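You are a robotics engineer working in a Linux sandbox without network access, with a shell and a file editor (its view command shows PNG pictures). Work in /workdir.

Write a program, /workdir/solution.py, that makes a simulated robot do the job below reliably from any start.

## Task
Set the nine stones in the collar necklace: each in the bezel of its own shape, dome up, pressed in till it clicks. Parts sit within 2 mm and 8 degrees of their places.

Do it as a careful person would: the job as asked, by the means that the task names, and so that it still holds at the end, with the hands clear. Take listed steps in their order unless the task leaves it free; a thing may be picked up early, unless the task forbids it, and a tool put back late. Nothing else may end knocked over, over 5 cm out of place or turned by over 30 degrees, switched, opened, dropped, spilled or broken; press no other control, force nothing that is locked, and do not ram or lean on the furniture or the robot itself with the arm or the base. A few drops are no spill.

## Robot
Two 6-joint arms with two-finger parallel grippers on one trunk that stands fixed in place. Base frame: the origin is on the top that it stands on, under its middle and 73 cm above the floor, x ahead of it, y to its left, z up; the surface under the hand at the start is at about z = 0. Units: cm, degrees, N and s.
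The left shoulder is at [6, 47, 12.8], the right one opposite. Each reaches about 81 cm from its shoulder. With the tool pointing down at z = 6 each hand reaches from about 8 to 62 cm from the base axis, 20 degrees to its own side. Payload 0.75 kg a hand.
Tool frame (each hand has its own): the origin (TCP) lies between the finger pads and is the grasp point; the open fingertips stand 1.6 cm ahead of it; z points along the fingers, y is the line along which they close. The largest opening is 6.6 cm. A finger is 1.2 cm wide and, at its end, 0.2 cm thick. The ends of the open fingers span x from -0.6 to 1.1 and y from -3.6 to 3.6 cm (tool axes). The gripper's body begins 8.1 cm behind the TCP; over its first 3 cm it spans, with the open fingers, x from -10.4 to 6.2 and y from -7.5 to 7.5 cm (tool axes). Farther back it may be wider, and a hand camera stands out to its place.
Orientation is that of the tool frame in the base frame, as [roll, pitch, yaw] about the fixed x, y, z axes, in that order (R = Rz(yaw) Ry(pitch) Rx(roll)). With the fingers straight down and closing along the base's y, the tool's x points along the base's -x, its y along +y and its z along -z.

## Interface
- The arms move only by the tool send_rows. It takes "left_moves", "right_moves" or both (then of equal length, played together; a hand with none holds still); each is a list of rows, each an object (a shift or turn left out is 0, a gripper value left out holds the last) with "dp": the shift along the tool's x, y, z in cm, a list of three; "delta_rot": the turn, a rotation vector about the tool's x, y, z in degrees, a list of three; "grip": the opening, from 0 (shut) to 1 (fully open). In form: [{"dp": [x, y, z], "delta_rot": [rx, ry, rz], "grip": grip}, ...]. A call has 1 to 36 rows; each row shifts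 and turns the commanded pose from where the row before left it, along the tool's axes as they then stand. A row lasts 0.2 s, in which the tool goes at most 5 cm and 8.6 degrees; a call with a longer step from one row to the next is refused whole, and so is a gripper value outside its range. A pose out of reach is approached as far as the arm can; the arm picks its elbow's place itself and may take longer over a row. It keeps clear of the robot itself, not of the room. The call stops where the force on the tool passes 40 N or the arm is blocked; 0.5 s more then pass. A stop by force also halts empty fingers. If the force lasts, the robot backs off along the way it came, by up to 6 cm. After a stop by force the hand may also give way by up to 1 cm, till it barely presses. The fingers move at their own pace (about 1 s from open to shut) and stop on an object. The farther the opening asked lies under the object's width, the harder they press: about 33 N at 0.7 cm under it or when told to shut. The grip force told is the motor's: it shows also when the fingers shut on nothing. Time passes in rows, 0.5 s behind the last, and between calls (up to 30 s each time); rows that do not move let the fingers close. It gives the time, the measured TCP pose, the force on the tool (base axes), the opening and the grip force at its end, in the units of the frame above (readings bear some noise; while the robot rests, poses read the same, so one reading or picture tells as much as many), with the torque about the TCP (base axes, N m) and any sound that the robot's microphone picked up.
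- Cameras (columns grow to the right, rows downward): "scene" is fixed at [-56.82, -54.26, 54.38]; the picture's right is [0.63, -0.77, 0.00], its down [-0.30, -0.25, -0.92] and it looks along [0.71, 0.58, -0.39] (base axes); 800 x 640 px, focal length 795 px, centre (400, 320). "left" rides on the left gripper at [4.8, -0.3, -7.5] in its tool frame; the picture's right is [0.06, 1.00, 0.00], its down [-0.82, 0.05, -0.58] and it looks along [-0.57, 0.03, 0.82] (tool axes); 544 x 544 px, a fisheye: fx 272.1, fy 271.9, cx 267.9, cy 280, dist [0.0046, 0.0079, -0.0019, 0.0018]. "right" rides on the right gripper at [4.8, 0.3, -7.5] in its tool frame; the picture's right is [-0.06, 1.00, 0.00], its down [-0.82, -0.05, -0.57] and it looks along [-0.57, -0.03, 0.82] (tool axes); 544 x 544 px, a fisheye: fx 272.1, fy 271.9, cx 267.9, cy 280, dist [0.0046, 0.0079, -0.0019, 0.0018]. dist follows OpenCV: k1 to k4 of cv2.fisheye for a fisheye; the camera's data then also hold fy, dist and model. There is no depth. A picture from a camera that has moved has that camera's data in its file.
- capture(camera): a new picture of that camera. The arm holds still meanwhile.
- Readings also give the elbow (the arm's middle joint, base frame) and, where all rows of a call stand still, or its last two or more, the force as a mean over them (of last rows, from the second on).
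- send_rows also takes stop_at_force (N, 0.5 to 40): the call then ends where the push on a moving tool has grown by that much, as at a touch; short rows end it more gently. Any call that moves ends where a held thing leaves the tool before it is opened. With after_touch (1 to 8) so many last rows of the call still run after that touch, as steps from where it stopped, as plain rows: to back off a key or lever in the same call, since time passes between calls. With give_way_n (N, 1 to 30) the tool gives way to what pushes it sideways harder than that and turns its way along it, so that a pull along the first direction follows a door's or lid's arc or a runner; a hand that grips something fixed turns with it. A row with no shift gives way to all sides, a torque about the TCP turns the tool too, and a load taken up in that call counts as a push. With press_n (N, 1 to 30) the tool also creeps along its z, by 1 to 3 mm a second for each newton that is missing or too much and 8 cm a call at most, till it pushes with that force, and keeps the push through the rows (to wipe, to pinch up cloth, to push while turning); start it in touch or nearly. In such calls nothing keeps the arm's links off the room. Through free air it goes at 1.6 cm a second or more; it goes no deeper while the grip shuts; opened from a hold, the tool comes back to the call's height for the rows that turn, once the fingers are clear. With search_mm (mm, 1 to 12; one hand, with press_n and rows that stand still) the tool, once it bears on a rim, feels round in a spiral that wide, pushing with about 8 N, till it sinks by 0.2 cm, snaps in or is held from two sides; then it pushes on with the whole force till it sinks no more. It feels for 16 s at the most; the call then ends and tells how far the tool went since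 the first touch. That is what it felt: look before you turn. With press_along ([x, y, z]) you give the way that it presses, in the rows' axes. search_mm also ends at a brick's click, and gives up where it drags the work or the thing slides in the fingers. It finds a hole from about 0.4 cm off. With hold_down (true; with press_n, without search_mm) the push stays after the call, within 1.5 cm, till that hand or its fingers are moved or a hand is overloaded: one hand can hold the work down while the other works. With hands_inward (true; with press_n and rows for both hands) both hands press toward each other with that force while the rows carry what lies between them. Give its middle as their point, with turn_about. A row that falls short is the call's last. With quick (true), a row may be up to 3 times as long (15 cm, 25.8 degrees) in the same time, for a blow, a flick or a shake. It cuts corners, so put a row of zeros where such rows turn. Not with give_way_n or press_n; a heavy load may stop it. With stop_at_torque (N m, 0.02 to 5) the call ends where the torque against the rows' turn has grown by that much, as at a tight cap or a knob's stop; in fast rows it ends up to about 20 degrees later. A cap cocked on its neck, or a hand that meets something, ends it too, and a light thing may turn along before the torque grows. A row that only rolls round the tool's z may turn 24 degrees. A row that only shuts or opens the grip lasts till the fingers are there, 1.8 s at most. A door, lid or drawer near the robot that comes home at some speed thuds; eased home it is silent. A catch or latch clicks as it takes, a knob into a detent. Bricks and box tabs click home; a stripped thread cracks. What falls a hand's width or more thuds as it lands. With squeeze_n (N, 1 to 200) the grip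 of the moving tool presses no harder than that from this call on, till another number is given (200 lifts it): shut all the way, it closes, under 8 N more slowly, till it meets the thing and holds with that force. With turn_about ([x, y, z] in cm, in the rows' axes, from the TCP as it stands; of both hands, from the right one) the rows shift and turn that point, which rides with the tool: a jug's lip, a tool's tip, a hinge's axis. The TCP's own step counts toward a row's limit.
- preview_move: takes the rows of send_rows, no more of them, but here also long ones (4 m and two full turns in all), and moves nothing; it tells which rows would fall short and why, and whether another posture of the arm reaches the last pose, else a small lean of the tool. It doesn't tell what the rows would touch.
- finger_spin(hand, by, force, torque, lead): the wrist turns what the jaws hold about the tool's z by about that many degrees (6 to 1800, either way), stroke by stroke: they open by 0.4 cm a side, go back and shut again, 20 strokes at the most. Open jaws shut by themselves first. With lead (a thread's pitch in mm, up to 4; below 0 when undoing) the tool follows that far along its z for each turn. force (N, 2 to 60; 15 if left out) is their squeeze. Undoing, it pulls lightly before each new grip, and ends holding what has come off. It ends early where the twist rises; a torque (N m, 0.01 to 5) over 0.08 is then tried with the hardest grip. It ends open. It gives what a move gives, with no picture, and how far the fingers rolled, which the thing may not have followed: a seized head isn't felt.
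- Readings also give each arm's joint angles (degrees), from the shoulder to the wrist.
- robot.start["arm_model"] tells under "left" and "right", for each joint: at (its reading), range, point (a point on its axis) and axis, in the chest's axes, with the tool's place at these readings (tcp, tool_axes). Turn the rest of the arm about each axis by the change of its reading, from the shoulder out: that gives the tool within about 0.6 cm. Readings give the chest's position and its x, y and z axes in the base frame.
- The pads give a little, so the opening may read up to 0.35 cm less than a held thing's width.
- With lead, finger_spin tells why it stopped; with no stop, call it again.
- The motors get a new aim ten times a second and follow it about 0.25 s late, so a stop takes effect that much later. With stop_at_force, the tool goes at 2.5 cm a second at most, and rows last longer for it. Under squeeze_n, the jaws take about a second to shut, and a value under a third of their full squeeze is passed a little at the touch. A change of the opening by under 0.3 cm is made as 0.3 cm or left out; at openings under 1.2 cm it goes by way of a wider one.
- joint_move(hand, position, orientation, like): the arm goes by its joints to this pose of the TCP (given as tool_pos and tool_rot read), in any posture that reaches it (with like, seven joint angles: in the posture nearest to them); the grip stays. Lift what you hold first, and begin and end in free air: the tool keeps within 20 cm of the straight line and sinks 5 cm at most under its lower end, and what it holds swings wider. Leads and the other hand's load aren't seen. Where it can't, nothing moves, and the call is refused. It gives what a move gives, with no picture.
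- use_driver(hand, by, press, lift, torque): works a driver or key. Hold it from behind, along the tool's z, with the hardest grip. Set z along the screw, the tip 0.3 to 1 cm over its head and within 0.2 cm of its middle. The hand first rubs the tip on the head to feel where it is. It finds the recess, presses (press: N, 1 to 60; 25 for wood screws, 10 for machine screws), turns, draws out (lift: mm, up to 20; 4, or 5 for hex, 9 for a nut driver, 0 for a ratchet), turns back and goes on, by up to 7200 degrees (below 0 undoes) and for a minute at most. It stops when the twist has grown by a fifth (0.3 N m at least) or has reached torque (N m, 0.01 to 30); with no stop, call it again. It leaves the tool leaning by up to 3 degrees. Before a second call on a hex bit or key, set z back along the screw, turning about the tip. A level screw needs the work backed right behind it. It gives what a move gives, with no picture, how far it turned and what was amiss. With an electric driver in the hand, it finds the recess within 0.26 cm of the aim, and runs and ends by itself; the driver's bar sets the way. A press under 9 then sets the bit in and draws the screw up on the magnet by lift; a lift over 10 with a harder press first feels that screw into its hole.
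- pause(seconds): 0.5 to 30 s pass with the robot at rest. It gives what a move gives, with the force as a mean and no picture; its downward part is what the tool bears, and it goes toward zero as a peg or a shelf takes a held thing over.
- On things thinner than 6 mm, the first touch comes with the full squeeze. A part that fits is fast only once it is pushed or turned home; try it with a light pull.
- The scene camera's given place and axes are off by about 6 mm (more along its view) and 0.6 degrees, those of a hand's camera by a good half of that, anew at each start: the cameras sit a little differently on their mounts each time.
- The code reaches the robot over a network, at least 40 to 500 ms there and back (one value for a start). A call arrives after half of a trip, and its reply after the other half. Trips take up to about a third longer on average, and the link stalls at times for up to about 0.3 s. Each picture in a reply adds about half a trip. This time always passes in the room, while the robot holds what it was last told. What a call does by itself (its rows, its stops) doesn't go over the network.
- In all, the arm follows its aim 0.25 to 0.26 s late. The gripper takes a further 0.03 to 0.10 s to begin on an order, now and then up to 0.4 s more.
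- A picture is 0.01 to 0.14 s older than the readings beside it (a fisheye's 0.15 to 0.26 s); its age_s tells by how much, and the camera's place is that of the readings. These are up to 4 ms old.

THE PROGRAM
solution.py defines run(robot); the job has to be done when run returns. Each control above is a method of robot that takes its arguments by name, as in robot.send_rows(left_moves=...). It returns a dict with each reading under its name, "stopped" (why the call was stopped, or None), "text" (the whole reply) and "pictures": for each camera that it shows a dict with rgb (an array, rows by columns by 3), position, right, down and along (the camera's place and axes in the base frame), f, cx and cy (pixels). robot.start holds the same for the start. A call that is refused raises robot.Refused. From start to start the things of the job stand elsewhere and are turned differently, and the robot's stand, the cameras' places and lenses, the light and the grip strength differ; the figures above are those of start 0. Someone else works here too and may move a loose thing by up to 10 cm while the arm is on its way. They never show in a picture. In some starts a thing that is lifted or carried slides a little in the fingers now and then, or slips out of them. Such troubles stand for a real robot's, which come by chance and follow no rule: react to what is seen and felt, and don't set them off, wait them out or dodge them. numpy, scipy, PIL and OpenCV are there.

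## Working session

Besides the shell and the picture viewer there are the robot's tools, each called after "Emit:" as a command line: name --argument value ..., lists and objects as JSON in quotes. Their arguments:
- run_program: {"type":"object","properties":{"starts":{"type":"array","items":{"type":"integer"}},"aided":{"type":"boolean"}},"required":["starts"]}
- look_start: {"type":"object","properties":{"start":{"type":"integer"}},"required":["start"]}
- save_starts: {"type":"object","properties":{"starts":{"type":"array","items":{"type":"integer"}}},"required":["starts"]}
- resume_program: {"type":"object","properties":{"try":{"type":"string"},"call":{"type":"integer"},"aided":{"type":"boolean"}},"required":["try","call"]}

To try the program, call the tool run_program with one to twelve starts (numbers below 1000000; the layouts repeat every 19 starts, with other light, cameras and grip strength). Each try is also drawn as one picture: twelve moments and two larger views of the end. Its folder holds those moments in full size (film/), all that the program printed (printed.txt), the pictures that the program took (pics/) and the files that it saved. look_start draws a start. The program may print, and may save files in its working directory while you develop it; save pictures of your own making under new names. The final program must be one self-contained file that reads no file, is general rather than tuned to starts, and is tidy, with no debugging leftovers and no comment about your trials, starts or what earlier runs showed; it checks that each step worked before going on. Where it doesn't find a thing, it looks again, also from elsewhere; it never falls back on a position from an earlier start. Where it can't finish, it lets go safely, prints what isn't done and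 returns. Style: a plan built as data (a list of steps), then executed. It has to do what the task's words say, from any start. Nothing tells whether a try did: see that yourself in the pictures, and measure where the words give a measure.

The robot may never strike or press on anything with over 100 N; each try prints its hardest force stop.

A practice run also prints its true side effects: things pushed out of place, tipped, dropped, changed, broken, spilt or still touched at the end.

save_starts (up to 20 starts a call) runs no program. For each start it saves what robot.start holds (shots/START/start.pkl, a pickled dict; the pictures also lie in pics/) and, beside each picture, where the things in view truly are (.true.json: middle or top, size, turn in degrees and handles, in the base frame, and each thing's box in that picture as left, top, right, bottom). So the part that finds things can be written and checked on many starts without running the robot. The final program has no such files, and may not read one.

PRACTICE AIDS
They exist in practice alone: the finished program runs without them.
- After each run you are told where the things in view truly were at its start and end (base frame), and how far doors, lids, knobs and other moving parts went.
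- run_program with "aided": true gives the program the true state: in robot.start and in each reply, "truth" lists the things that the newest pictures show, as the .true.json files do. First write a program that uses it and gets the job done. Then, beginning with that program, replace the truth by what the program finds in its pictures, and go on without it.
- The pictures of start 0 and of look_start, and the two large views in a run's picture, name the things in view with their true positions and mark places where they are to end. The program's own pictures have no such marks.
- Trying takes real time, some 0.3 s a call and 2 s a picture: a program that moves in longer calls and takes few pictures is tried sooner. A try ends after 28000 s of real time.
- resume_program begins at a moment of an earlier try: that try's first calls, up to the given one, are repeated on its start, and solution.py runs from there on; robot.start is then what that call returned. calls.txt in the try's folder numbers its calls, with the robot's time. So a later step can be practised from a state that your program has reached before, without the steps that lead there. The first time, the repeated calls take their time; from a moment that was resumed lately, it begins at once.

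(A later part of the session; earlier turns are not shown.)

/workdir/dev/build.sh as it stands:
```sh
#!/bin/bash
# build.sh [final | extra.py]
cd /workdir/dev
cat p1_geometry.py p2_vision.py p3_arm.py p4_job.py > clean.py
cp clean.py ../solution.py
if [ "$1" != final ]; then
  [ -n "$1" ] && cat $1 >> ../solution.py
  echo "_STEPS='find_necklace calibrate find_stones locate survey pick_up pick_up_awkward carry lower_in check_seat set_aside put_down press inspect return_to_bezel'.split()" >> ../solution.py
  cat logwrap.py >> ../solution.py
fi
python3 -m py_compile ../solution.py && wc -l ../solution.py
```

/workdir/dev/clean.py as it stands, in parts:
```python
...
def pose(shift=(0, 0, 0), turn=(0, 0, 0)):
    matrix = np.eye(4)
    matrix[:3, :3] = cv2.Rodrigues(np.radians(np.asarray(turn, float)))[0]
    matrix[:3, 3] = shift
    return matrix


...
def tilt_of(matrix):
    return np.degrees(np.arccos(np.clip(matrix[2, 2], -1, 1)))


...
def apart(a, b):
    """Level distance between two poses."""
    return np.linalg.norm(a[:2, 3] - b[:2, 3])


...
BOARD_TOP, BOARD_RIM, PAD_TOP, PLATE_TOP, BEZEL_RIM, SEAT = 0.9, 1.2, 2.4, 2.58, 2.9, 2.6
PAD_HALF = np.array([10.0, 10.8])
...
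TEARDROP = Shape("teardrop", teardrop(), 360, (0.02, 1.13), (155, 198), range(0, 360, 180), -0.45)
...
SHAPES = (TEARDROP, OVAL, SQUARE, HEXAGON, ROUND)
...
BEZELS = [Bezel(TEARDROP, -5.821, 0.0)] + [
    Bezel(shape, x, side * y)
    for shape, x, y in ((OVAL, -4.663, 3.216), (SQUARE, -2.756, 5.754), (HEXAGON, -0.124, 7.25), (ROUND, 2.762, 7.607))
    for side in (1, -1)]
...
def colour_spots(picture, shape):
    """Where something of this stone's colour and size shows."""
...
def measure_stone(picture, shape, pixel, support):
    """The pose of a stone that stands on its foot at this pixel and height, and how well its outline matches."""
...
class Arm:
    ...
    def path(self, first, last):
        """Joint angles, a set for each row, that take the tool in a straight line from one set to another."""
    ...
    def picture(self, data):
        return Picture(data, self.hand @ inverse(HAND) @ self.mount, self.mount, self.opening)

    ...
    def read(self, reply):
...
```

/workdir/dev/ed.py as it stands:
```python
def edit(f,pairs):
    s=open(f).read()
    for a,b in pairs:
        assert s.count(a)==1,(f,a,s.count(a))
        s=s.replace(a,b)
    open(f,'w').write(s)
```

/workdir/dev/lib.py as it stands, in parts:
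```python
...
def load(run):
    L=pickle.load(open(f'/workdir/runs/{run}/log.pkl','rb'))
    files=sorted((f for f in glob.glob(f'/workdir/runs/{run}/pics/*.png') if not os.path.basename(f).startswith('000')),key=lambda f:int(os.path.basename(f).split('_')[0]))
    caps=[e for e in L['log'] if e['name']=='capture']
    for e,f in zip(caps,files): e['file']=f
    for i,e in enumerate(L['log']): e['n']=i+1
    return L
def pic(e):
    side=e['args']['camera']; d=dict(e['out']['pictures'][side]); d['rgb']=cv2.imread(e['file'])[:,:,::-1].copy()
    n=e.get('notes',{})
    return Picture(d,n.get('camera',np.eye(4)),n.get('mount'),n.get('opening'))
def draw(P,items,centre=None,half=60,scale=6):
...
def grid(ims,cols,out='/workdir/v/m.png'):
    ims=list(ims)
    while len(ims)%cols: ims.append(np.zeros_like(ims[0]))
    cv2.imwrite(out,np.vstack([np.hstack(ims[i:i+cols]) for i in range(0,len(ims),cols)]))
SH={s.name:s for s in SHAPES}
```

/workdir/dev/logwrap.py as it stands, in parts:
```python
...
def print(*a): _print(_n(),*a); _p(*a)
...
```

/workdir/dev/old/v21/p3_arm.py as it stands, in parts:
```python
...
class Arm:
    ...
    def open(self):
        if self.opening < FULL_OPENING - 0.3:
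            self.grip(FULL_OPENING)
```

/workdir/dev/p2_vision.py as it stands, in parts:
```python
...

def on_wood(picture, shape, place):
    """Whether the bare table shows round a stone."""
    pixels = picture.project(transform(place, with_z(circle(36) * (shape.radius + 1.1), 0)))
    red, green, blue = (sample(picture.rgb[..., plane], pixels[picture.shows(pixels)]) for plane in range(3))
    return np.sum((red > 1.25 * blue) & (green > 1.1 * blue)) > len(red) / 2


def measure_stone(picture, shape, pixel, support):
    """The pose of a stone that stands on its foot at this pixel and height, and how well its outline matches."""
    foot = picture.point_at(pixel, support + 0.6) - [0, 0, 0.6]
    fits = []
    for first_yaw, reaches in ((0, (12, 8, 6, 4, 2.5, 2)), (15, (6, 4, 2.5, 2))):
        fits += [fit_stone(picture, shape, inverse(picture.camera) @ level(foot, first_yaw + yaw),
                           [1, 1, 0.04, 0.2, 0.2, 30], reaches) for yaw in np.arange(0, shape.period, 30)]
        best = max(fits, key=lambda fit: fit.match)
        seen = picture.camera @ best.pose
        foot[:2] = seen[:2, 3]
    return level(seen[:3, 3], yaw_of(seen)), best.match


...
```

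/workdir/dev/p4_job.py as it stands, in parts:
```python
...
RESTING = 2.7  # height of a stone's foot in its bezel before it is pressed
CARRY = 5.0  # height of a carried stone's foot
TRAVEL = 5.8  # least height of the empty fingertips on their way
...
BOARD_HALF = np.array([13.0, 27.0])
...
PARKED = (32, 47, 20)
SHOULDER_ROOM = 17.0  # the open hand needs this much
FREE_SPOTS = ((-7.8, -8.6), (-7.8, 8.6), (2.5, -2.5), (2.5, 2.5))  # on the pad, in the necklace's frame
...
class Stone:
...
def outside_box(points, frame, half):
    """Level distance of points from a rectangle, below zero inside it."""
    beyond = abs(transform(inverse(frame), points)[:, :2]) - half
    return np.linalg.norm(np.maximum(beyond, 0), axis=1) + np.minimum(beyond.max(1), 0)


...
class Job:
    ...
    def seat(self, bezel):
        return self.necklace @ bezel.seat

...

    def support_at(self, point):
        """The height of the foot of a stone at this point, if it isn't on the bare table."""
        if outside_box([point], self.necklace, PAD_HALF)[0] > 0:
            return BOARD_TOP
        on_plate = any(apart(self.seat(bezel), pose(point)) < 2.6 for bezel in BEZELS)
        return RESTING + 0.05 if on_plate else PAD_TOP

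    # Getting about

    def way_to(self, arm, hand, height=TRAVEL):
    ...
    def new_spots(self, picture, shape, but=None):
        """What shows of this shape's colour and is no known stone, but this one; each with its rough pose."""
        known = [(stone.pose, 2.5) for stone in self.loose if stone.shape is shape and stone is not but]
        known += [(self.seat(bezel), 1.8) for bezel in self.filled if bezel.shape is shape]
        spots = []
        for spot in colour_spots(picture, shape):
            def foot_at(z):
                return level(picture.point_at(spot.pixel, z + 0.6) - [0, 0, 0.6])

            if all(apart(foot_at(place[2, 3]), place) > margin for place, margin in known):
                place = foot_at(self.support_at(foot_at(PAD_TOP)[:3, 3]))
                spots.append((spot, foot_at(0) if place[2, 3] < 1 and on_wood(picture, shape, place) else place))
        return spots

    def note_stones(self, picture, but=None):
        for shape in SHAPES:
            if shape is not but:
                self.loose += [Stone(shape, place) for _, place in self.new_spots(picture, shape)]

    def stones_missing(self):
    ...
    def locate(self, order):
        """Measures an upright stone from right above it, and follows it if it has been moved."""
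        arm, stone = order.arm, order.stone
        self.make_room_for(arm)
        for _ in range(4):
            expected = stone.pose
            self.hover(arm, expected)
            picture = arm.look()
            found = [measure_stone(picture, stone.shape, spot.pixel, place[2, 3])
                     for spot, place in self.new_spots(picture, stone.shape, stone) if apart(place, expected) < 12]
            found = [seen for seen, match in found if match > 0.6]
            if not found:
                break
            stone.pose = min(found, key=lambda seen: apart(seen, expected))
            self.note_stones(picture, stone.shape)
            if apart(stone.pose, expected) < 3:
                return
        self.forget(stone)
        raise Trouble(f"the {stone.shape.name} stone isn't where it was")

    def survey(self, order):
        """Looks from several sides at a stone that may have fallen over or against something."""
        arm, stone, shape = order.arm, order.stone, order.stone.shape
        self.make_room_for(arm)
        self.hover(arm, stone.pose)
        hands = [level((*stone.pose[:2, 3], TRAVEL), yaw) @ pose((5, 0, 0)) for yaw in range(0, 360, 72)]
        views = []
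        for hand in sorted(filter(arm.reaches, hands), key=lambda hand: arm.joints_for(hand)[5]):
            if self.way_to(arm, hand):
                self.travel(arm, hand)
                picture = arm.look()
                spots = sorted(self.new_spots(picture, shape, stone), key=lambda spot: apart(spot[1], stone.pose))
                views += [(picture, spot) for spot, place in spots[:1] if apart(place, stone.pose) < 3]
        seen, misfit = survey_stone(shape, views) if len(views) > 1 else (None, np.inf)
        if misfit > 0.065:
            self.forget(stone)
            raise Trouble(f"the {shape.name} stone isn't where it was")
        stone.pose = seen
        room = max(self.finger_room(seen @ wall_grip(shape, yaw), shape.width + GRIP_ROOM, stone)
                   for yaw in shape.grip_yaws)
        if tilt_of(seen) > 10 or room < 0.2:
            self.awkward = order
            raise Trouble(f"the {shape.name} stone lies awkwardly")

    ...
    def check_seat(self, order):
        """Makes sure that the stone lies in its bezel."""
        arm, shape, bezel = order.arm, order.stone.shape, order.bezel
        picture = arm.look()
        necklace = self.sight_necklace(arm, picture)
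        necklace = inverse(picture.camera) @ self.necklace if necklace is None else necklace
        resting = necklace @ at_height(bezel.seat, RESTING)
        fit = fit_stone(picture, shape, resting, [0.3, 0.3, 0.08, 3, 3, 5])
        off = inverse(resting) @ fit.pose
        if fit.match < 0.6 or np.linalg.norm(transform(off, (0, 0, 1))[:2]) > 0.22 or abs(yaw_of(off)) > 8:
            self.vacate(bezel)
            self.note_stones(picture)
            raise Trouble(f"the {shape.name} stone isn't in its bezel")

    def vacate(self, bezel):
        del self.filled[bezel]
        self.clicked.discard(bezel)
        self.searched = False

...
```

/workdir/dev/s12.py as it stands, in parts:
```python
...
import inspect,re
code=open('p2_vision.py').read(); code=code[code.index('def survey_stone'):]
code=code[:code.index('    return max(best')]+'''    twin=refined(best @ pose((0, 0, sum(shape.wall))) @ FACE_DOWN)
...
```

```bash
cd /workdir/dev && python3 - <<'EOF'
from ed import edit
s=open('p2_vision.py').read()
a=s.index('def on_wood'); b=s.index('def measure_stone')
open('p2_vision.py','w').write(s[:a]+s[b:])
edit('p4_job.py',[
('''        """The height of the foot of a stone at this point, if it isn't on the bare table."""
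        if outside_box([point], self.necklace, PAD_HALF)[0] > 0:
            return BOARD_TOP
''','''        """The height of the foot of a stone that stands at this point."""
        if outside_box([point], self.board, BOARD_HALF)[0] > 0:
            return 0.0
        if outside_box([point], self.necklace, PAD_HALF)[0] > 0:
            return BOARD_TOP
'''),
('''                place = foot_at(self.support_at(foot_at(PAD_TOP)[:3, 3]))
                spots.append((spot, foot_at(0) if place[2, 3] < 1 and on_wood(picture, shape, place) else place))
        return spots

    def note_stones(self, picture, but=None):
        for shape in SHAPES:
            if shape is not but:
                self.loose += [Stone(shape, place) for _, place in self.new_spots(picture, shape)]
''','''                place = foot_at(PAD_TOP)
                for _ in range(2):
                    place = foot_at(self.support_at(place[:3, 3])) if place[2, 3] > 0 else place
                spots.append((spot, place))
        return spots

    def note_stones(self, picture, but=None, within=np.inf):
        for shape in SHAPES:
            if shape is not but:
                self.loose += [Stone(shape, place) for _, place in self.new_spots(picture, shape)
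                               if apart(place, picture.camera) < within]
'''),
('''            self.note_stones(picture, stone.shape)
''','''            self.note_stones(picture, stone.shape, NEAR_BY)
'''),
('''            self.vacate(bezel)
            self.note_stones(picture)
''','''            self.vacate(bezel)
            self.note_stones(picture, within=NEAR_BY)
'''),
('''        if tilt_of(seen) > 10 or room < 0.2:
''','''        if tilt_of(seen) > 10 or room < 0.2 or abs(seen[2, 3] - self.support_at(seen[:3, 3])) > 0.45:
'''),
('''SHOULDER_ROOM = 17.0''','''NEAR_BY = 15.0  # how far from its camera a low hand tells well where a stone is
SHOULDER_ROOM = 17.0'''),
])
EOF
grep -n "place = foot_at" -B8 -A6 p4_job.py
```

```text
201-        known = [(stone.pose, 2.5) for stone in self.loose if stone.shape is shape and stone is not but]
202-        known += [(self.seat(bezel), 1.8) for bezel in self.filled if bezel.shape is shape]
203-        spots = []
204-        for spot in colour_spots(picture, shape):
205-            def foot_at(z):
206-                return level(picture.point_at(spot.pixel, z + 0.6) - [0, 0, 0.6])
207-
208-            if all(apart(foot_at(place[2, 3]), place) > margin for place, margin in known):
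209:                place = foot_at(PAD_TOP)
210-                for _ in range(2):
211:                    place = foot_at(self.support_at(place[:3, 3])) if place[2, 3] > 0 else place
212-                spots.append((spot, place))
213-        return spots
214-
215-    def note_stones(self, picture, but=None, within=np.inf):
216-        for shape in SHAPES:
217-            if shape is not but:
```

```bash
cd /workdir/dev && python3 - <<'EOF'
from ed import edit
edit('p4_job.py',[
('''                place = foot_at(PAD_TOP)
                for _ in range(2):
                    place = foot_at(self.support_at(place[:3, 3])) if place[2, 3] > 0 else place
                spots.append((spot, place))
''','''                height = next(z for z in (ON_COLLAR, PAD_TOP, BOARD_TOP, 0) if self.support_at(foot_at(z)) >= z)
                spots.append((spot, foot_at(height)))
'''),
('''    def support_at(self, point):
        """The height of the foot of a stone that stands at this point."""
        if outside_box([point], self.board, BOARD_HALF)[0] > 0:
            return 0.0
        if outside_box([point], self.necklace, PAD_HALF)[0] > 0:
            return BOARD_TOP
        on_plate = any(apart(self.seat(bezel), pose(point)) < 2.6 for bezel in BEZELS)
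        return RESTING + 0.05 if on_plate else PAD_TOP
''','''    def support_at(self, place):
        """The height of the foot of a stone that stands here: on the table, the board, the pad or the collar."""
        if outside_box([place[:3, 3]], self.board, BOARD_HALF)[0] > 0:
            return 0
        if outside_box([place[:3, 3]], self.necklace, PAD_HALF)[0] > 0:
            return BOARD_TOP
        return ON_COLLAR if any(apart(self.seat(bezel), place) < 2.6 for bezel in BEZELS) else PAD_TOP
'''),
('self.support_at(seen[:3, 3])','self.support_at(seen)'),
('''CARRY = 5.0''','''ON_COLLAR = 2.75  # and where it lies anywhere on the collar
CARRY = 5.0'''),
])
EOF
grep -n "support_at" p*.py; awk 'length>120' p*.py; ./build.sh; cd ..; cat > dev/h2.py <<'EOF'
import sys
sys.path.insert(0,'/workdir/dev')
from lib import *
bad=n=0
for run in sys.argv[1:]:
    L=load(run); J=Job.__new__(Job); J.loose=[]; J.filled={}; J.board=None
    for e in L['log']:
        nt=e.get('notes',{})
        if nt.get('necklace') is not None:
            J.necklace=nt['necklace']
            if J.board is None: J.board=nt['necklace']
        if e['name']=='capture' and e['tag']=='locate' and 'camera' in nt and e.get('fits'):
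            P=pic(e)
            for name,g,p,m,s in e['fits']:
                if g is not None: continue
                w=P.camera@p
                sp=sorted(J.new_spots(P,SH[name]),key=lambda s:apart(s[1],w))
                n+=1
                if sp and abs(sp[0][1][2,3]-w[2,3])>0.2:
                    r=measure_stone(P,SH[name],sp[0][0].pixel,sp[0][1][2,3])
                    print(run,e['n'],name,'old',w[:3,3],'%.2f'%m,'new',r[0][:3,3],'%.2f'%r[1])
print(n)
EOF
python3 dev/h2.py $(cd runs; ls -d 017_* 02[014]_*)
```

```text
p4_job.py:89:    def support_at(self, place):
p4_job.py:209:                height = next(z for z in (ON_COLLAR, PAD_TOP, BOARD_TOP, 0) if self.support_at(foot_at(z)) >= z)
p4_job.py:281:        if tilt_of(seen) > 10 or room < 0.2 or abs(seen[2, 3] - self.support_at(seen)) > 0.45:
1611 ../solution.py
024_start190008 63 hexagonal old [27.77 -5.34  0.01] 0.59 new [27.99 -5.43  0.91] 0.96
024_start190008 93 hexagonal old [28.06 -5.64  0.  ] 0.66 new [27.98 -5.4   0.91] 0.97
024_start190008 131 hexagonal old [28.02 -5.63  0.01] 0.60 new [27.98 -5.37  0.89] 0.96
024_start190008 169 hexagonal old [28.03 -5.62  0.01] 0.58 new [27.96 -5.36  0.9 ] 0.99
024_start190008 199 hexagonal old [28.06 -5.63  0.01] 0.53 new [27.99 -5.38  0.89] 1.00
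024_start190008 229 hexagonal old [27.86 -5.67  0.02] 0.59 new [27.95 -5.38  0.89] 0.93
024_start190008 259 hexagonal old [28.04 -5.65  0.01] 0.57 new [28.   -5.36  0.89] 0.92
024_start95013 112 square old [ 34.68 -19.79   0.03] 0.69 new [ 34.96 -19.81   0.88] 0.93
158
```

Emit:
run_program --starts '[190008,114014,95013]'

```text
start 190008: the program ran to its end; ended at 1695 s after 1180 calls; force stops 0; side effects: none; picture: runs/025_start190008/film.png
truly, at the start (base frame, cm): teardrop stone middle [22.5, -12.0, 1.6], turned -55.0 degrees; oval stone middle [20.9, 30.8, 1.6], turned 39.0 degrees; oval stone middle [17.4, -4.4, 1.6], turned -178.0 degrees; square stone middle [27.9, -10.3, 1.6], turned -65.0 degrees; square stone middle [13.4, 34.1, 1.6], turned -137.0 degrees; hexagonal stone middle [26.6, 24.5, 1.6], turned 174.0 degrees; hexagonal stone middle [28.1, -5.1, 1.6], turned -23.0 degrees; round stone middle [31.5, 24.0, 1.6], turned 13.0 degrees; round stone middle [15.0, -12.5, 1.6], turned -90.0 degrees; collar necklace middle [22.5, 9.5, 1.9], turned -90.0 degrees; grey bead board middle [22.5, 9.5, 0.6], turned -90.0 degrees
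truly, at the end (base frame, cm): teardrop stone middle [25.0, 12.0, 3.1], turned 95.0 degrees; oval stone middle [17.8, 12.7, 3.3], turned -92.0 degrees; oval stone middle [17.8, 6.3, 3.3], turned 89.0 degrees; square stone middle [19.7, 3.8, 3.3], turned -89.0 degrees; square stone middle [19.7, 15.3, 3.3], turned 0.0 degrees; hexagonal stone middle [22.4, 16.8, 3.3], turned -90.0 degrees; hexagonal stone middle [22.4, 2.3, 3.3], turned 150.0 degrees; round stone middle [25.2, 17.1, 3.3], turned -2.0 degrees; round stone middle [25.2, 1.9, 3.3], turned -73.0 degrees; collar necklace middle [22.5, 9.5, 1.9], turned -90.0 degrees; grey bead board middle [22.5, 9.5, 0.6], turned -90.0 degrees
#158 t=235 Setback: the right arm didn't finish its move (stopped in row 6 (right hand): the held thing left the tool; the commanded pose is now the measured one).
#187 t=275 survey teardrop 5 views; middle [ 20.95 -17.49   1.99] tilt 3 towards 99 misfit 0.031
#230 t=344 survey teardrop 4 views; middle [14.58  0.54  3.33] tilt 2 towards -105 misfit 0.024
#266 t=400 Setback: the teardrop stone didn't click.
#309 t=456 survey teardrop 5 views; middle [24.81 11.65  3.29] tilt 1 towards 138 misfit 0.024
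#353 t=523 Setback: the teardrop stone didn't click.
#396 t=579 survey teardrop 5 views; middle [24.8  11.68  3.27] tilt 1 towards -131 misfit 0.025
#433 t=638 Setback: the teardrop stone didn't click.
#476 t=694 survey teardrop 5 views; middle [24.79 11.7   3.28] tilt 1 towards -139 misfit 0.024
#531 t=777 Setback: the teardrop stone didn't click.
#574 t=833 survey teardrop 5 views; middle [24.78 11.62  3.27] tilt 1 towards -149 misfit 0.023
#611 t=892 Setback: the teardrop stone didn't click.
#654 t=949 survey teardrop 5 views; middle [24.77 11.6   3.29] tilt 1 towards -138 misfit 0.024
#693 t=1011 Setback: the teardrop stone didn't click.
#736 t=1067 survey teardrop 5 views; middle [24.8  11.66  3.27] tilt 1 towards -125 misfit 0.023
#773 t=1126 Setback: the teardrop stone didn't click.
#816 t=1183 survey teardrop 5 views; middle [24.81 11.61  3.26] tilt 1 towards -171 misfit 0.022
#867 t=1259 Setback: the teardrop stone didn't click.
#910 t=1315 survey teardrop 5 views; middle [24.8  11.59  3.27] tilt 1 towards 176 misfit 0.024
#951 t=1382 Setback: the teardrop stone didn't click.
#1180 t=1695 Not done: one teardrop bezel; it is empty.
#1180 t=1695 8 of 9 stones are set.
#1180 t=1695 wall 2520 in pictures 920 n 117 in moves 1534 clock 1695.1

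start 114014: the program ran to its end; ended at 485 s after 378 calls; force stops 0; side effects: none; picture: runs/025_start114014/film.png
truly, at the start (base frame, cm): teardrop stone middle [32.0, -21.5, 1.6], turned 139.0 degrees; oval stone middle [21.0, 10.2, 1.6], turned 155.0 degrees; oval stone middle [24.4, -25.2, 1.6], turned -97.0 degrees; square stone middle [23.0, -19.3, 1.6], turned 152.0 degrees; square stone middle [11.6, 19.7, 1.6], turned -45.0 degrees; hexagonal stone middle [15.0, 11.4, 1.6], turned -149.0 degrees; hexagonal stone middle [15.5, -21.6, 1.6], turned -137.0 degrees; round stone middle [33.8, 15.9, 1.6], turned -63.0 degrees; round stone middle [15.0, -27.5, 1.6], turned -90.0 degrees
truly, at the end (base frame, cm): teardrop stone middle [16.7, -5.5, 3.3], turned -91.0 degrees; oval stone middle [17.8, -2.3, 3.3], turned -90.0 degrees; oval stone middle [17.8, -8.7, 3.3], turned -91.0 degrees; square stone middle [19.7, -11.2, 3.3], turned -90.0 degrees; square stone middle [19.7, 0.2, 3.3], turned 0.0 degrees; hexagonal stone middle [22.4, 1.7, 3.3], turned -30.0 degrees; hexagonal stone middle [22.4, -12.7, 3.3], turned -90.0 degrees; round stone middle [25.2, 2.1, 3.3], turned -73.0 degrees; round stone middle [25.2, -13.1, 3.3], turned -73.0 degrees
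#378 t=485 9 of 9 stones are set.
#378 t=485 wall 770 in pictures 274 n 35 in moves 480 clock 485.3

start 95013: the program ran to its end; ended at 683 s after 381 calls; force stops 0; side effects: none; picture: runs/025_start95013/film.png
truly, at the start (base frame, cm): teardrop stone middle [20.3, -27.1, 1.6], turned -163.0 degrees; oval stone middle [30.0, 13.8, 1.6], turned -50.0 degrees; oval stone middle [19.9, -19.4, 1.6], turned 41.0 degrees; square stone middle [33.6, -19.9, 1.6], turned 176.0 degrees; square stone middle [14.4, 24.8, 0.7], turned -124.0 degrees; hexagonal stone middle [21.4, 14.1, 1.6], turned -37.0 degrees; hexagonal stone middle [29.2, -22.8, 1.6], turned 30.0 degrees; round stone middle [25.5, 7.9, 1.6], turned -40.0 degrees; round stone middle [15.0, -27.5, 1.6], turned -90.0 degrees; collar necklace middle [22.5, -5.5, 1.9], turned -90.0 degrees; grey bead board middle [22.5, -5.5, 0.6], turned -90.0 degrees
truly, at the end (base frame, cm): teardrop stone middle [16.7, -5.5, 3.3], turned -92.0 degrees; oval stone middle [17.8, -2.3, 3.3], turned 88.0 degrees; oval stone middle [17.8, -8.7, 3.3], turned 88.0 degrees; square stone middle [19.7, -11.2, 3.3], turned -90.0 degrees; square stone middle [19.7, 0.2, 3.3], turned -1.0 degrees; hexagonal stone middle [22.4, 1.7, 3.3], turned 92.0 degrees; hexagonal stone middle [22.4, -12.7, 3.3], turned 89.0 degrees; round stone middle [25.2, 2.1, 3.3], turned -83.0 degrees; round stone middle [25.2, -13.1, 3.3], turned -73.0 degrees
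#381 t=683 9 of 9 stones are set.
#381 t=683 wall 908 in pictures 289 n 35 in moves 603 clock 683.1
```

```bash
cd /workdir && awk '/#14[0-9] t=/,0' runs/025_start190008/trace.txt | sed -n 1,150p | cut -c1-230
```

```text
   #140 t=210 r push 8 err [-0.05  0.02  0.04  0.18  0.18  0.13] F [ 0.27  0.8  12.75]
   #141 TEXT ['heard: snap'] None
   #141 t=211 r push 20 err [-0.08 -0.01 -0.08  0.04  0.01  0.25] F [ 0.   -0.51 21.51]
   #142 t=213 r push 0 err [-0.06 -0.03 -0.09  0.04  0.01  0.25] F [-0.3  -0.9  -1.33]
   #143 t=215 r move [25.15  1.68  4.9 ] 166 err [ 0.    0.07  0.08 -0.07  0.01  0.23] F [-0.3  0.6 -3.7] w 0.0
   #144 t=217 r move [25.15  1.68  5.8 ] 166 err [-0.01  0.05  0.01 -0.08 -0.    0.24] F [ 0.6  1.7 -3.4] w 0.0
#144 t=217 STEP locate  teardrop right [ 22.44 -12.33   0.9 ] bezel 0
   #145 t=218 r grip 6.60 moved [0.02 0.03 0.08] w 6.59 0.0
   #148 t=222 r move [ 22.44 -12.33   5.8 ] 166 err [ 0.08  0.07  0.04  0.22 -0.26  0.05] F [ 3.6  6.  -1.1] w 6.59
   #149 t=222 measure_stone teardrop match 1.00 [ 22.49 -12.28   0.91   0.     0.    37.07]
#149 t=222 STEP pick_up  teardrop right [ 22.49 -12.28   0.91] bezel 0
   #150 t=224 r grip 3.61 moved [-0.02 -0.03 -0.  ] w 3.6 0.2
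   #153 t=228 r move [ 22.13 -12.55   4.8 ] -143 err [-0.09  0.02  0.01 -0.07  0.04  0.05] F [ 0.2 -0.6  1.5] w 3.6
   #154 t=230 r move [ 22.13 -12.55   2.66] -143 err [-0.01 -0.01  0.08 -0.17  0.17  0.06] F [-0.8  1.5  3.4] w 3.6
   #155 t=231 r move [ 22.13 -12.55   1.31] -143 err [-0.09 -0.05  0.06 -0.18  0.32 -0.01] F [-0.8 -0.1  1.6] w 3.6
   #156 t=232 r grip 0.00 moved [ 0.03  0.01 -0.08] w 2.49 23.9
    held [  -0.53   -0.     -0.38   -0.     -0.   -180.  ]
#156 t=232 STEP carry  teardrop right [ 22.49 -12.28   0.91] bezel 0
   #158 TEXT ['stopped in row 6 (right hand): the held thing left the tool; the commanded pose is now the measured one'] stopped in row 6 (right hand): the held thing left the tool; the commanded pose is now the measured one
Setback: the right arm didn't finish its move (stopped in row 6 (right hand): the held thing left the tool; the commanded pose is now the measured one).
#158 t=235 STEP set_aside  teardrop right [ 22.49 -12.28   0.91] bezel 0
   #159 t=236 r grip 0.00 moved [-0.02 -0.04 -0.  ] w 0.0 19.4
#159 t=236 STEP find_stones 
   #160 t=238 r grip 6.60 moved [ 0.01  0.02 -0.01] w 6.59 0.1
   #163 t=242 r move [ 24. -20.  27.] 180 err [ 0.    0.03 -0.16  0.22 -0.22  0.46] F [ 0.5  1.1 -2.4] w 6.59
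    necklace [22.32  9.26  0.    0.    0.    0.48] loose [('o', [17.4, -4.7, 0.9]), ('s', [13.2, 32.8, 0.9]), ('h', [26.3, 24.1, 0.9]), ('r', [31.2, 23.8, 0.9]), ('o', [20.6, 30.6, 0.9]), ('t', [20.9, -17.4, 0.9])]
#164 t=242 STEP survey  teardrop right [ 20.85 -17.44   0.9 ] bezel 0
   #167 t=247 r move [ 20.85 -17.44   5.8 ] -180 err [ 0.01 -0.09  0.07  0.05  0.07  0.43] F [1.1 0.7 1.7] w 6.59
   #170 t=254 r move [ 25.85 -17.44   5.8 ] 0 err [ 0.03  0.04 -0.1   0.01 -0.13 -0.76] F [-4.1 -3.   0. ] w 6.59
   #174 t=259 r move [ 22.4 -22.2   5.8] -72 err [ 0.08 -0.02 -0.01 -0.06 -0.12  0.57] F [ 4.6  3.9 -0.2] w 6.59
   #178 t=265 r move [ 16.81 -20.38   5.8 ] -144 err [-0.01 -0.06 -0.07  0.02  0.04  0.3 ] F [2.8 4.4 0. ] w 6.59
   #182 t=270 r move [ 16.81 -14.51   5.8 ] 144 err [-0.09 -0.04 -0.09 -0.02 -0.04  0.05] F [-0.3 -5.  -0.2] w 6.59
   #186 t=275 r move [ 22.4  -12.69   5.8 ] 72 err [ 0.12  0.04 -0.02  0.13 -0.19  0.04] F [-3.1 -3.8 -0.6] w 6.59
survey teardrop 5 views; middle [ 20.95 -17.49   1.99] tilt 3 towards 99 misfit 0.031
#187 t=275 STEP locate  teardrop right [ 20.95 -17.53   1.34] bezel 0
   #190 t=279 r move [ 20.95 -17.53   5.8 ] 87 err [ 0.01 -0.01 -0.05 -0.15  0.15 -0.33] F [ 1.9  5.1 -1.3] w 6.59
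   #191 t=279 measure_stone teardrop match 0.76 [ 20.81 -17.67   0.92   0.     0.     3.97]
#191 t=279 STEP pick_up  teardrop right [ 20.81 -17.67   0.92] bezel 0
   #192 t=281 r grip 3.61 moved [-0.01 -0.06  0.07] w 3.6 0.0
   #195 t=287 r move [ 20.36 -17.7    4.8 ] -176 err [-0.11 -0.13 -0.21 -0.43  0.29 -0.34] F [-0.7 -1.1  0.9] w 3.6
   #196 t=288 r move [ 20.36 -17.7    2.67] -176 err [ 0.   -0.06 -0.05 -0.03 -0.14 -0.  ] F [-0.4 -0.6  2.5] w 3.6
   #197 t=290 r move [ 20.36 -17.7    1.32] -176 err [ 0.01  0.05  0.03  0.02 -0.05 -0.07] F [0.  0.7 3.3] w 3.6
   #198 t=291 r grip 0.00 moved [-0.02 -0.03 -0.04] w 2.48 24.1
    held [  -0.46   -0.     -0.39   -0.     -0.   -180.  ]
#198 t=291 STEP carry  teardrop right [ 20.81 -17.67   0.92] bezel 0
   #200 t=293 r move [ 20.34 -17.69   5.4 ] -176 err [ 0.05  0.15  0.02  0.13 -0.05  0.05] F [ 0.5  0.3 -4.4] w 2.48
   #201 t=298 r move [14.6   0.13  5.39] -90 err [-0.05 -0.02  0.03 -0.07  0.02 -0.38] F [-1.4 -8.2 -1.5] w 2.48
   #202 t=298 fit_stone teardrop match 0.82 vs guess [ 0.14 -0.01  0.58  0.04  0.92 -0.75] world [14.56  0.72  5.61 -0.73  0.82 89.35]
    held [ -0.61   0.01   0.19  -1.43   0.06 179.24]
#202 t=298 STEP put_down  teardrop right [ 20.81 -17.67   0.92] bezel 0
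   #203 t=302 r move [14.6  -0.01  3.2 ] -89 err [-0.04 -0.01  0.09 -0.23 -0.02 -0.14] F [0.  0.3 2.9] w 2.48
   #204 t=303 r move [14.6  -0.01  2.6 ] -89 err [-0.04 -0.07 -0.05 -0.43  0.   -0.08] F [-0.3 -0.2  3.3] w 2.48
   #205 t=305 r touch [14.6  -0.01  2.15] -89 err [-0.04 -0.05  0.36 -0.14  0.12  0.05] F [-0.7  1.4  9.8] w 2.48
   #206 t=306 r grip 3.18 moved [-0.15  0.06 -0.06] w 3.14 0.0
   #207 t=308 r move [14.41  0.01  3.65] -89 err [ 0.02  0.09  0.14  0.29 -0.04 -0.01] F [-0.4  1.3 -3.4] w 3.18
   #208 t=309 r move [14.43  0.1   5.8 ] -89 err [ 0.02  0.02  0.04  0.27 -0.05  0.12] F [ 0.3  0.6 -3.4] w 3.18
#208 t=309 STEP survey  teardrop left [14.6  0.6  2.4] bezel 0
   #209 t=310 r grip 6.60 moved [0.01 0.17 0.17] w 6.58 0.0
   #211 t=316 r move [ 32. -47.  20.] 180 err [ 0.14  0.    0.07  0.15 -0.47 -0.07] F [-5.   1.3 -3.1] w 6.58
   #214 t=322 l move [14.6  0.6  5.8] 180 err [-0.02 -0.07  0.15 -0.3  -0.24 -0.34] F [-0.7  8.4 -0.8] w 6.59
   #217 t=330 l move [19.6  0.6  5.8] 0 err [-0.07 -0.09  0.07  0.06  0.1   0.79] F [-1.5  3.9  0.5] w 6.59
   #221 t=334 l move [16.14  5.35  5.8 ] 72 err [-0.05  0.04  0.14  0.   -0.02 -0.15] F [ 2.8 -6.2 -1.4] w 6.59
   #225 t=339 l move [10.55  3.54  5.8 ] 144 err [ 0.02 -0.07  0.06  0.1  -0.12 -0.23] F [ 1.   6.9 -0.4] w 6.59
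   #229 t=344 l move [10.55 -2.34  5.8 ] -144 err [ 0.06 -0.01  0.1  -0.1   0.05  0.02] F [-0.2  8.   0.3] w 6.59
survey teardrop 4 views; middle [14.58  0.54  3.33] tilt 2 towards -105 misfit 0.024
#230 t=344 STEP locate  teardrop left [14.59  0.56  2.68] bezel 0
   #233 t=348 l move [14.59  0.56  5.8 ] -144 err [-0.09  0.    0.02  0.12  0.19  0.73] F [ 1.1 -9.4 -1. ] w 6.59
   #234 t=348 measure_stone teardrop match 0.73 [14.69  0.68  2.45  0.    0.   96.23]
#234 t=348 STEP pick_up  teardrop left [14.69  0.68  2.45] bezel 0
   #235 t=351 l grip 3.61 moved [ 0.04  0.06 -0.06] w 3.6 0.1
   #238 t=357 l move [14.74  0.23  5.4 ] 96 err [-0.03 -0.01  0.02  0.02  0.04  0.71] F [-1.5  7.6 -0.5] w 3.6
   #239 t=358 l move [14.74  0.23  4.2 ] 96 err [ 0.02 -0.03  0.15  0.03 -0.04  0.57] F [-0.6 -0.6  2.6] w 3.6
   #240 t=360 l move [14.74  0.23  2.85] 96 err [-0.02  0.05  0.01  0.03 -0.02  0.42] F [-0.3  0.6  2.9] w 3.6
   #241 t=361 l grip 0.00 moved [ 0.02  0.01 -0.04] w 2.49 24.0
    held [ 0.39  0.   -0.37  0.    0.    0.  ]
#241 t=361 STEP carry  teardrop left [14.69  0.68  2.45] bezel 0
   #243 t=363 l move [14.75  0.3   5.4 ] 97 err [ 0.04 -0.03 -0.16 -0.19 -0.05 -0.12] F [ 0.  -1.3 -4.8] w 2.49
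   #244 t=368 l move [16.12  9.21  5.37] 0 err [-0.07  0.08 -0.1   0.02  0.06 -0.02] F [ 1.9 -7.  -1.2] w 2.49
   #245 t=368 fit_stone teardrop match 0.74 vs guess [ -0.12  -0.12   0.21   0.04  -0.95 -15.19] world [ 16.31   9.17   5.11   0.05  -0.89 -14.73]
   #245 t=368 l calib pts 328 match 0.93 pred miss [ 0.01  0.03 -0.04 -0.05 -0.01 -0.03]
    held [  0.27  -0.11  -0.18   0.03  -1.   -15.23]
#245 t=368 STEP lower_in  teardrop left [14.69  0.68  2.45] bezel 0
   #246 t=370 l move [16.22  9.25  3.88] 16 err [-0.07  0.06 -0.04 -0.06 -0.09 -0.68] F [-0.2 -0.7  1.8] w 2.49
   #247 t=372 l move [16.22  9.25  3.28] 16 err [-0.05  0.02  0.02 -0.03  0.14 -0.4 ] F [ 0.3 -0.4  2.5] w 2.49
   #248 t=373 l touch [16.22  9.25  2.7 ] 16 err [-0.03  0.01  0.39 -0.23  0.09 -0.21] F [ 0.3 -0.4 13.5] w 2.51
   #249 t=375 l grip 3.21 moved [ 0.08 -0.23  0.02] w 3.19 0.1
   #250 t=376 l move [16.27  9.02  4.31] 16 err [ 0.02  0.01 -0.07 -0.09 -0.05 -0.06] F [ 0.2 -0.7 -3.7] w 3.21
   #251 t=378 l move [16.29  9.03  5.8 ] 16 err [-0.02  0.04 -0.02  0.01 -0.03 -0.05] F [-0.3 -0.9 -4.2] w 3.21
#251 t=378 STEP check_seat  teardrop left [14.69  0.68  2.45] bezel 0
   #252 t=378 l calib pts 299 match 0.89 pred miss [ 0.   -0.02  0.    0.05 -0.17 -0.03]
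   #252 t=378 fit_stone teardrop match 0.71 vs guess [-0.16 -0.02 -0.07  1.72  1.78  1.07] world [16.35  9.21  2.64  1.66  1.96  1.58]
#252 t=378 STEP press  teardrop left [14.69  0.68  2.45] bezel 0
   #253 t=380 l grip 0.00 moved [ 0.02 -0.03  0.07] w 0.0 19.1
   #256 t=382 l move [16.5   9.21  5.8 ] 16 err [ 0.01 -0.06  0.04 -0.11  0.07  0.  ] F [-0.9  5.5  0.5] w 0.0
   #257 t=384 l move [16.5   9.21  5.  ] 16 err [ 0.01  0.    0.03  0.08  0.14 -0.03] F [-0.5 -0.6  2.5] w 0.0
   #258 t=385 l move [16.5   9.21  4.4 ] 16 err [-0.01  0.04  0.07  0.1   0.05 -0.05] F [ 0.8 -0.1  2. ] w 0.0
   #259 t=387 l touch [16.5   9.21  4.  ] 16 err [ 0.    0.03  0.06  0.1   0.06 -0.06] F [-0.9 -0.4  6.5] w 0.0
   #260 t=389 l push 8 err [-0.01  0.03 -0.01  0.1   0.07 -0.16] F [-0.11 -1.21 13.1 ]
   #261 t=391 l push 20 err [-0.02  0.03 -0.03 -0.06 -0.09 -0.06] F [ 0.4  -3.88 23.89]
   #262 t=393 l push 26 err [-0.03  0.02 -0.04 -0.03 -0.18 -0.26] F [ 0.27 -3.56 29.03]
   #263 t=395 l push 32 err [-0.04  0.02 -0.04 -0.03 -0.18 -0.26] F [ 0.17 -3.71 34.71]
   #264 t=397 l push 0 err [-0.06  0.07 -0.01  0.16 -0.13 -0.16] F [-0.36  1.91 -0.61]
   #265 t=398 l move [16.5   9.21  4.9 ] 16 err [ 0.04  0.01 -0.04 -0.13 -0.23 -0.03] F [-1.1 -0.1 -3. ] w 0.0
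   #266 t=400 l move [16.5   9.21  5.8 ] 16 err [ 0.07 -0.06 -0.08 -0.12 -0.25  0.1 ] F [ 0.9 -0.7 -3.9] w 0.0
Setback: the teardrop stone didn't click.
#266 t=400 STEP pick_up_awkward  teardrop left [16.5   9.21  2.7 ] bezel 0
   #267 t=402 l grip 4.24 moved [ 0.   -0.02  0.3 ] w 4.27 0.0
   #269 t=403 l grip 4.24 moved [ 0.   -0.03  0.03] w 4.27 0.1
   #271 t=408 l move [16.5   9.21  5.57] 90 err [ 0.06  0.    0.05 -0.07 -0.08 -0.22] F [-1.2  5.   1.4] w 4.27
   #272 t=409 l move [16.5   9.21  4.37] 90 err [ 0.04  0.    0.02  0.02  0.05 -0.17] F [ 0.8 -0.2  0.9] w 4.27
   #273 t=411 l move [16.5   9.21  3.02] 90 err [ 0.01  0.03  0.02  0.11  0.08 -0.21] F [ 1.  -1.3  1.6] w 4.27
   #274 t=412 l grip 0.00 moved [ 0.02 -0.01 -0.04] w 3.74 24.5
    held [ -0.02   0.    -0.3   -0.    -0.   -90.  ]
#274 t=412 STEP set_aside  teardrop left [16.5   9.21  2.7 ] bezel 0
   #275 t=413 l grip 0.00 moved [-0.    0.01 -0.01] w 3.74 24.0
   #278 t=415 l move [16.53  9.25  5.8 ] 90 err [ 0.05 -0.02  0.05  0.02 -0.16  0.1 ] F [ 0.3  0.2 -4. ] w 3.12
   #279 t=418 l move [24.8  11.81  5.8 ] 90 err [ 0.03  0.08  0.01 -0.06  0.21  0.51] F [-3.5  5.5 -0.2] w 3.12
#279 t=418 STEP put_down  teardrop left [16.5   9.21  2.7 ] bezel 0
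   #280 t=419 l move [24.8  11.81  3.68] 90 err [-0.2   0.1  -0.04  0.12  0.36  0.03] F [ 0.2 -0.3  1.9] w 3.12
   #281 t=421 l move [24.8  11.81  3.08] 90 err [ 0.02  0.07 -0.    0.13 -0.23 -0.07] F [ 0.4 -0.2  2.2] w 3.12
   #282 t=422 l touch [24.8  11.81  2.63] 90 err [ 0.02  0.06  0.29 -0.08 -0.03  0.21] F [-3.7  4.   8.7] w 3.12
   #283 t=424 l grip 3.82 moved [ 0.08  0.07 -0.33] w 3.82 0.2
   #284 t=425 l move [24.9  11.93  3.79] 90 err [ 0.07 -0.06 -0.02  0.01 -0.12 -0.06] F [ 0.5 -0.1 -3.9] w 3.82
   #285 t=427 l move [24.97 11.88  5.8 ] 90 err [ 0.03 -0.   -0.01  0.02  0.07 -0.03] F [ 1.1 -0.1 -3.9] w 3.82
#285 t=427 STEP survey  teardrop left [24.8  11.78  2.38] bezel 0
   #286 t=428 l grip 6.60 moved [ 0.03 -0.01  0.04] w 6.59 0.0
   #289 t=430 l move [24.8  11.78  5.8 ] 90 err [ 0.   -0.03  0.1  -0.15 -0.09  0.09] F [ 3.1 -6.2 -0.7] w 6.59
   #292 t=435 l move [29.8  11.78  5.8 ] 0 err [ 0.04  0.03 -0.11 -0.13 -0.06  0.42] F [-2.9  4.5  0.6] w 6.59
   #296 t=440 l move [26.35 16.54  5.8 ] 72 err [-0.08  0.03  0.03  0.4   0.16 -0.65] F [ 3.8 -4.8 -1. ] w 6.59
   #300 t=445 l move [20.76 14.72  5.8 ] 144 err [ 0.04 -0.05  0.05 -0.2  -0.08 -0.29] F [ 2.4 -6.  -0.9] w 6.59
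   #304 t=450 l move [20.76  8.84  5.8 ] -144 err [ 0.02 -0.04 -0.03 -0.22  0.15 -0.59] F [-1.9  4.   0.5] w 6.59
   #308 t=456 l move [26.35  7.03  5.8 ] -72 err [-0.02 -0.18 -0.06 -0.33 -0.17 -0.26] F [-1.   3.1  0. ] w 6.59
survey teardrop 5 views; middle [24.81 11.65  3.29] tilt 1 towards 138 misfit 0.024
#309 t=456 STEP locate  teardrop left [24.82 11.65  2.64] bezel 0
   #312 t=460 l move [24.82 11.65  5.8 ] -87 err [ 0.03  0.15 -0.02  0.14  0.09  1.02] F [ 2.7 -6.2 -1.2] w 6.59
   #313 t=460 measure_stone teardrop match 0.79 [24.73 11.82  2.39  0.    0.   13.44]
#313 t=460 STEP pick_up  teardrop left [24.73 11.82  2.39] bezel 0
   #314 t=462 l grip 3.61 moved [0.04 0.04 0.01] w 3.6 0.0
   #318 t=473 l move [24.29 11.71  5.34] 13 err [-0.09  0.11 -0.12  0.35  0.09  0.34] F [ 0.2 -0.1  1.7] w 3.6
   #319 t=475 l move [24.29 11.71  4.14] 13 err [-0.02 -0.02  0.01 -0.02 -0.08 -0.  ] F [ 0.  -1.2  2.8] w 3.6
   #320 t=477 l move [24.29 11.71  2.79] 13 err [-0.06  0.07  0.07 -0.04 -0.05  0.05] F [-0.5 -0.8  2.4] w 3.6
   #321 t=478 l grip 0.00 moved [ 0.03 -0.05 -0.03] w 2.51 24.1
    held [ 0.47  0.   -0.44  0.    0.    0.  ]
#321 t=478 STEP carry  teardrop left [24.73 11.82  2.39] bezel 0
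   #323 t=480 l move [24.26 11.73  5.4 ] 13 err [ 0.06 -0.1   0.19 -0.17 -0.1   0.1 ] F [ 1.3 -2.1 -3.3] w 2.51
   #324 t=482 l move [16.03  9.21  5.44] 0 err [-0.02  0.    0.01 -0.01  0.13  0.09] F [ 2.3 -7.2 -1.4] w 2.51
   #325 t=482 fit_stone teardrop match 0.79 vs guess [ 0.09 -0.04  0.3   1.68  1.21 -4.86] world [16.57  9.18  5.32  1.66  1.35 -4.29]
   #325 t=482 l calib pts 327 match 0.93 pred miss [-0.01 -0.   -0.04 -0.08  0.04 -0.05]
    held [ 0.56 -0.03 -0.16  1.62  1.23 -4.9 ]
#325 t=482 STEP lower_in  teardrop left [24.73 11.82  2.39] bezel 0
```

```bash
cd /workdir && cat > dev/h3.py <<'EOF'
import sys
sys.path.insert(0,'/workdir/dev')
from lib import *
L=load('025_start190008'); log=L['log']; ims=[]
for n in (149,171,175,179,183,187,218,222,226,230,293,297,301,305,309):
    e=log[n-1]; P=pic(e)
    sp=colour_spots(P,TEARDROP)
    s=min(sp,key=lambda s:np.linalg.norm(s.pixel-(272,230)))
    im=draw(P,[],s.pixel,50,3); cv2.putText(im,str(n),(5,20),0,.6,(255,255,255),2); ims.append(im)
grid(ims,5)
print('ok')
EOF
python3 dev/h3.py
```

```text
ok
```

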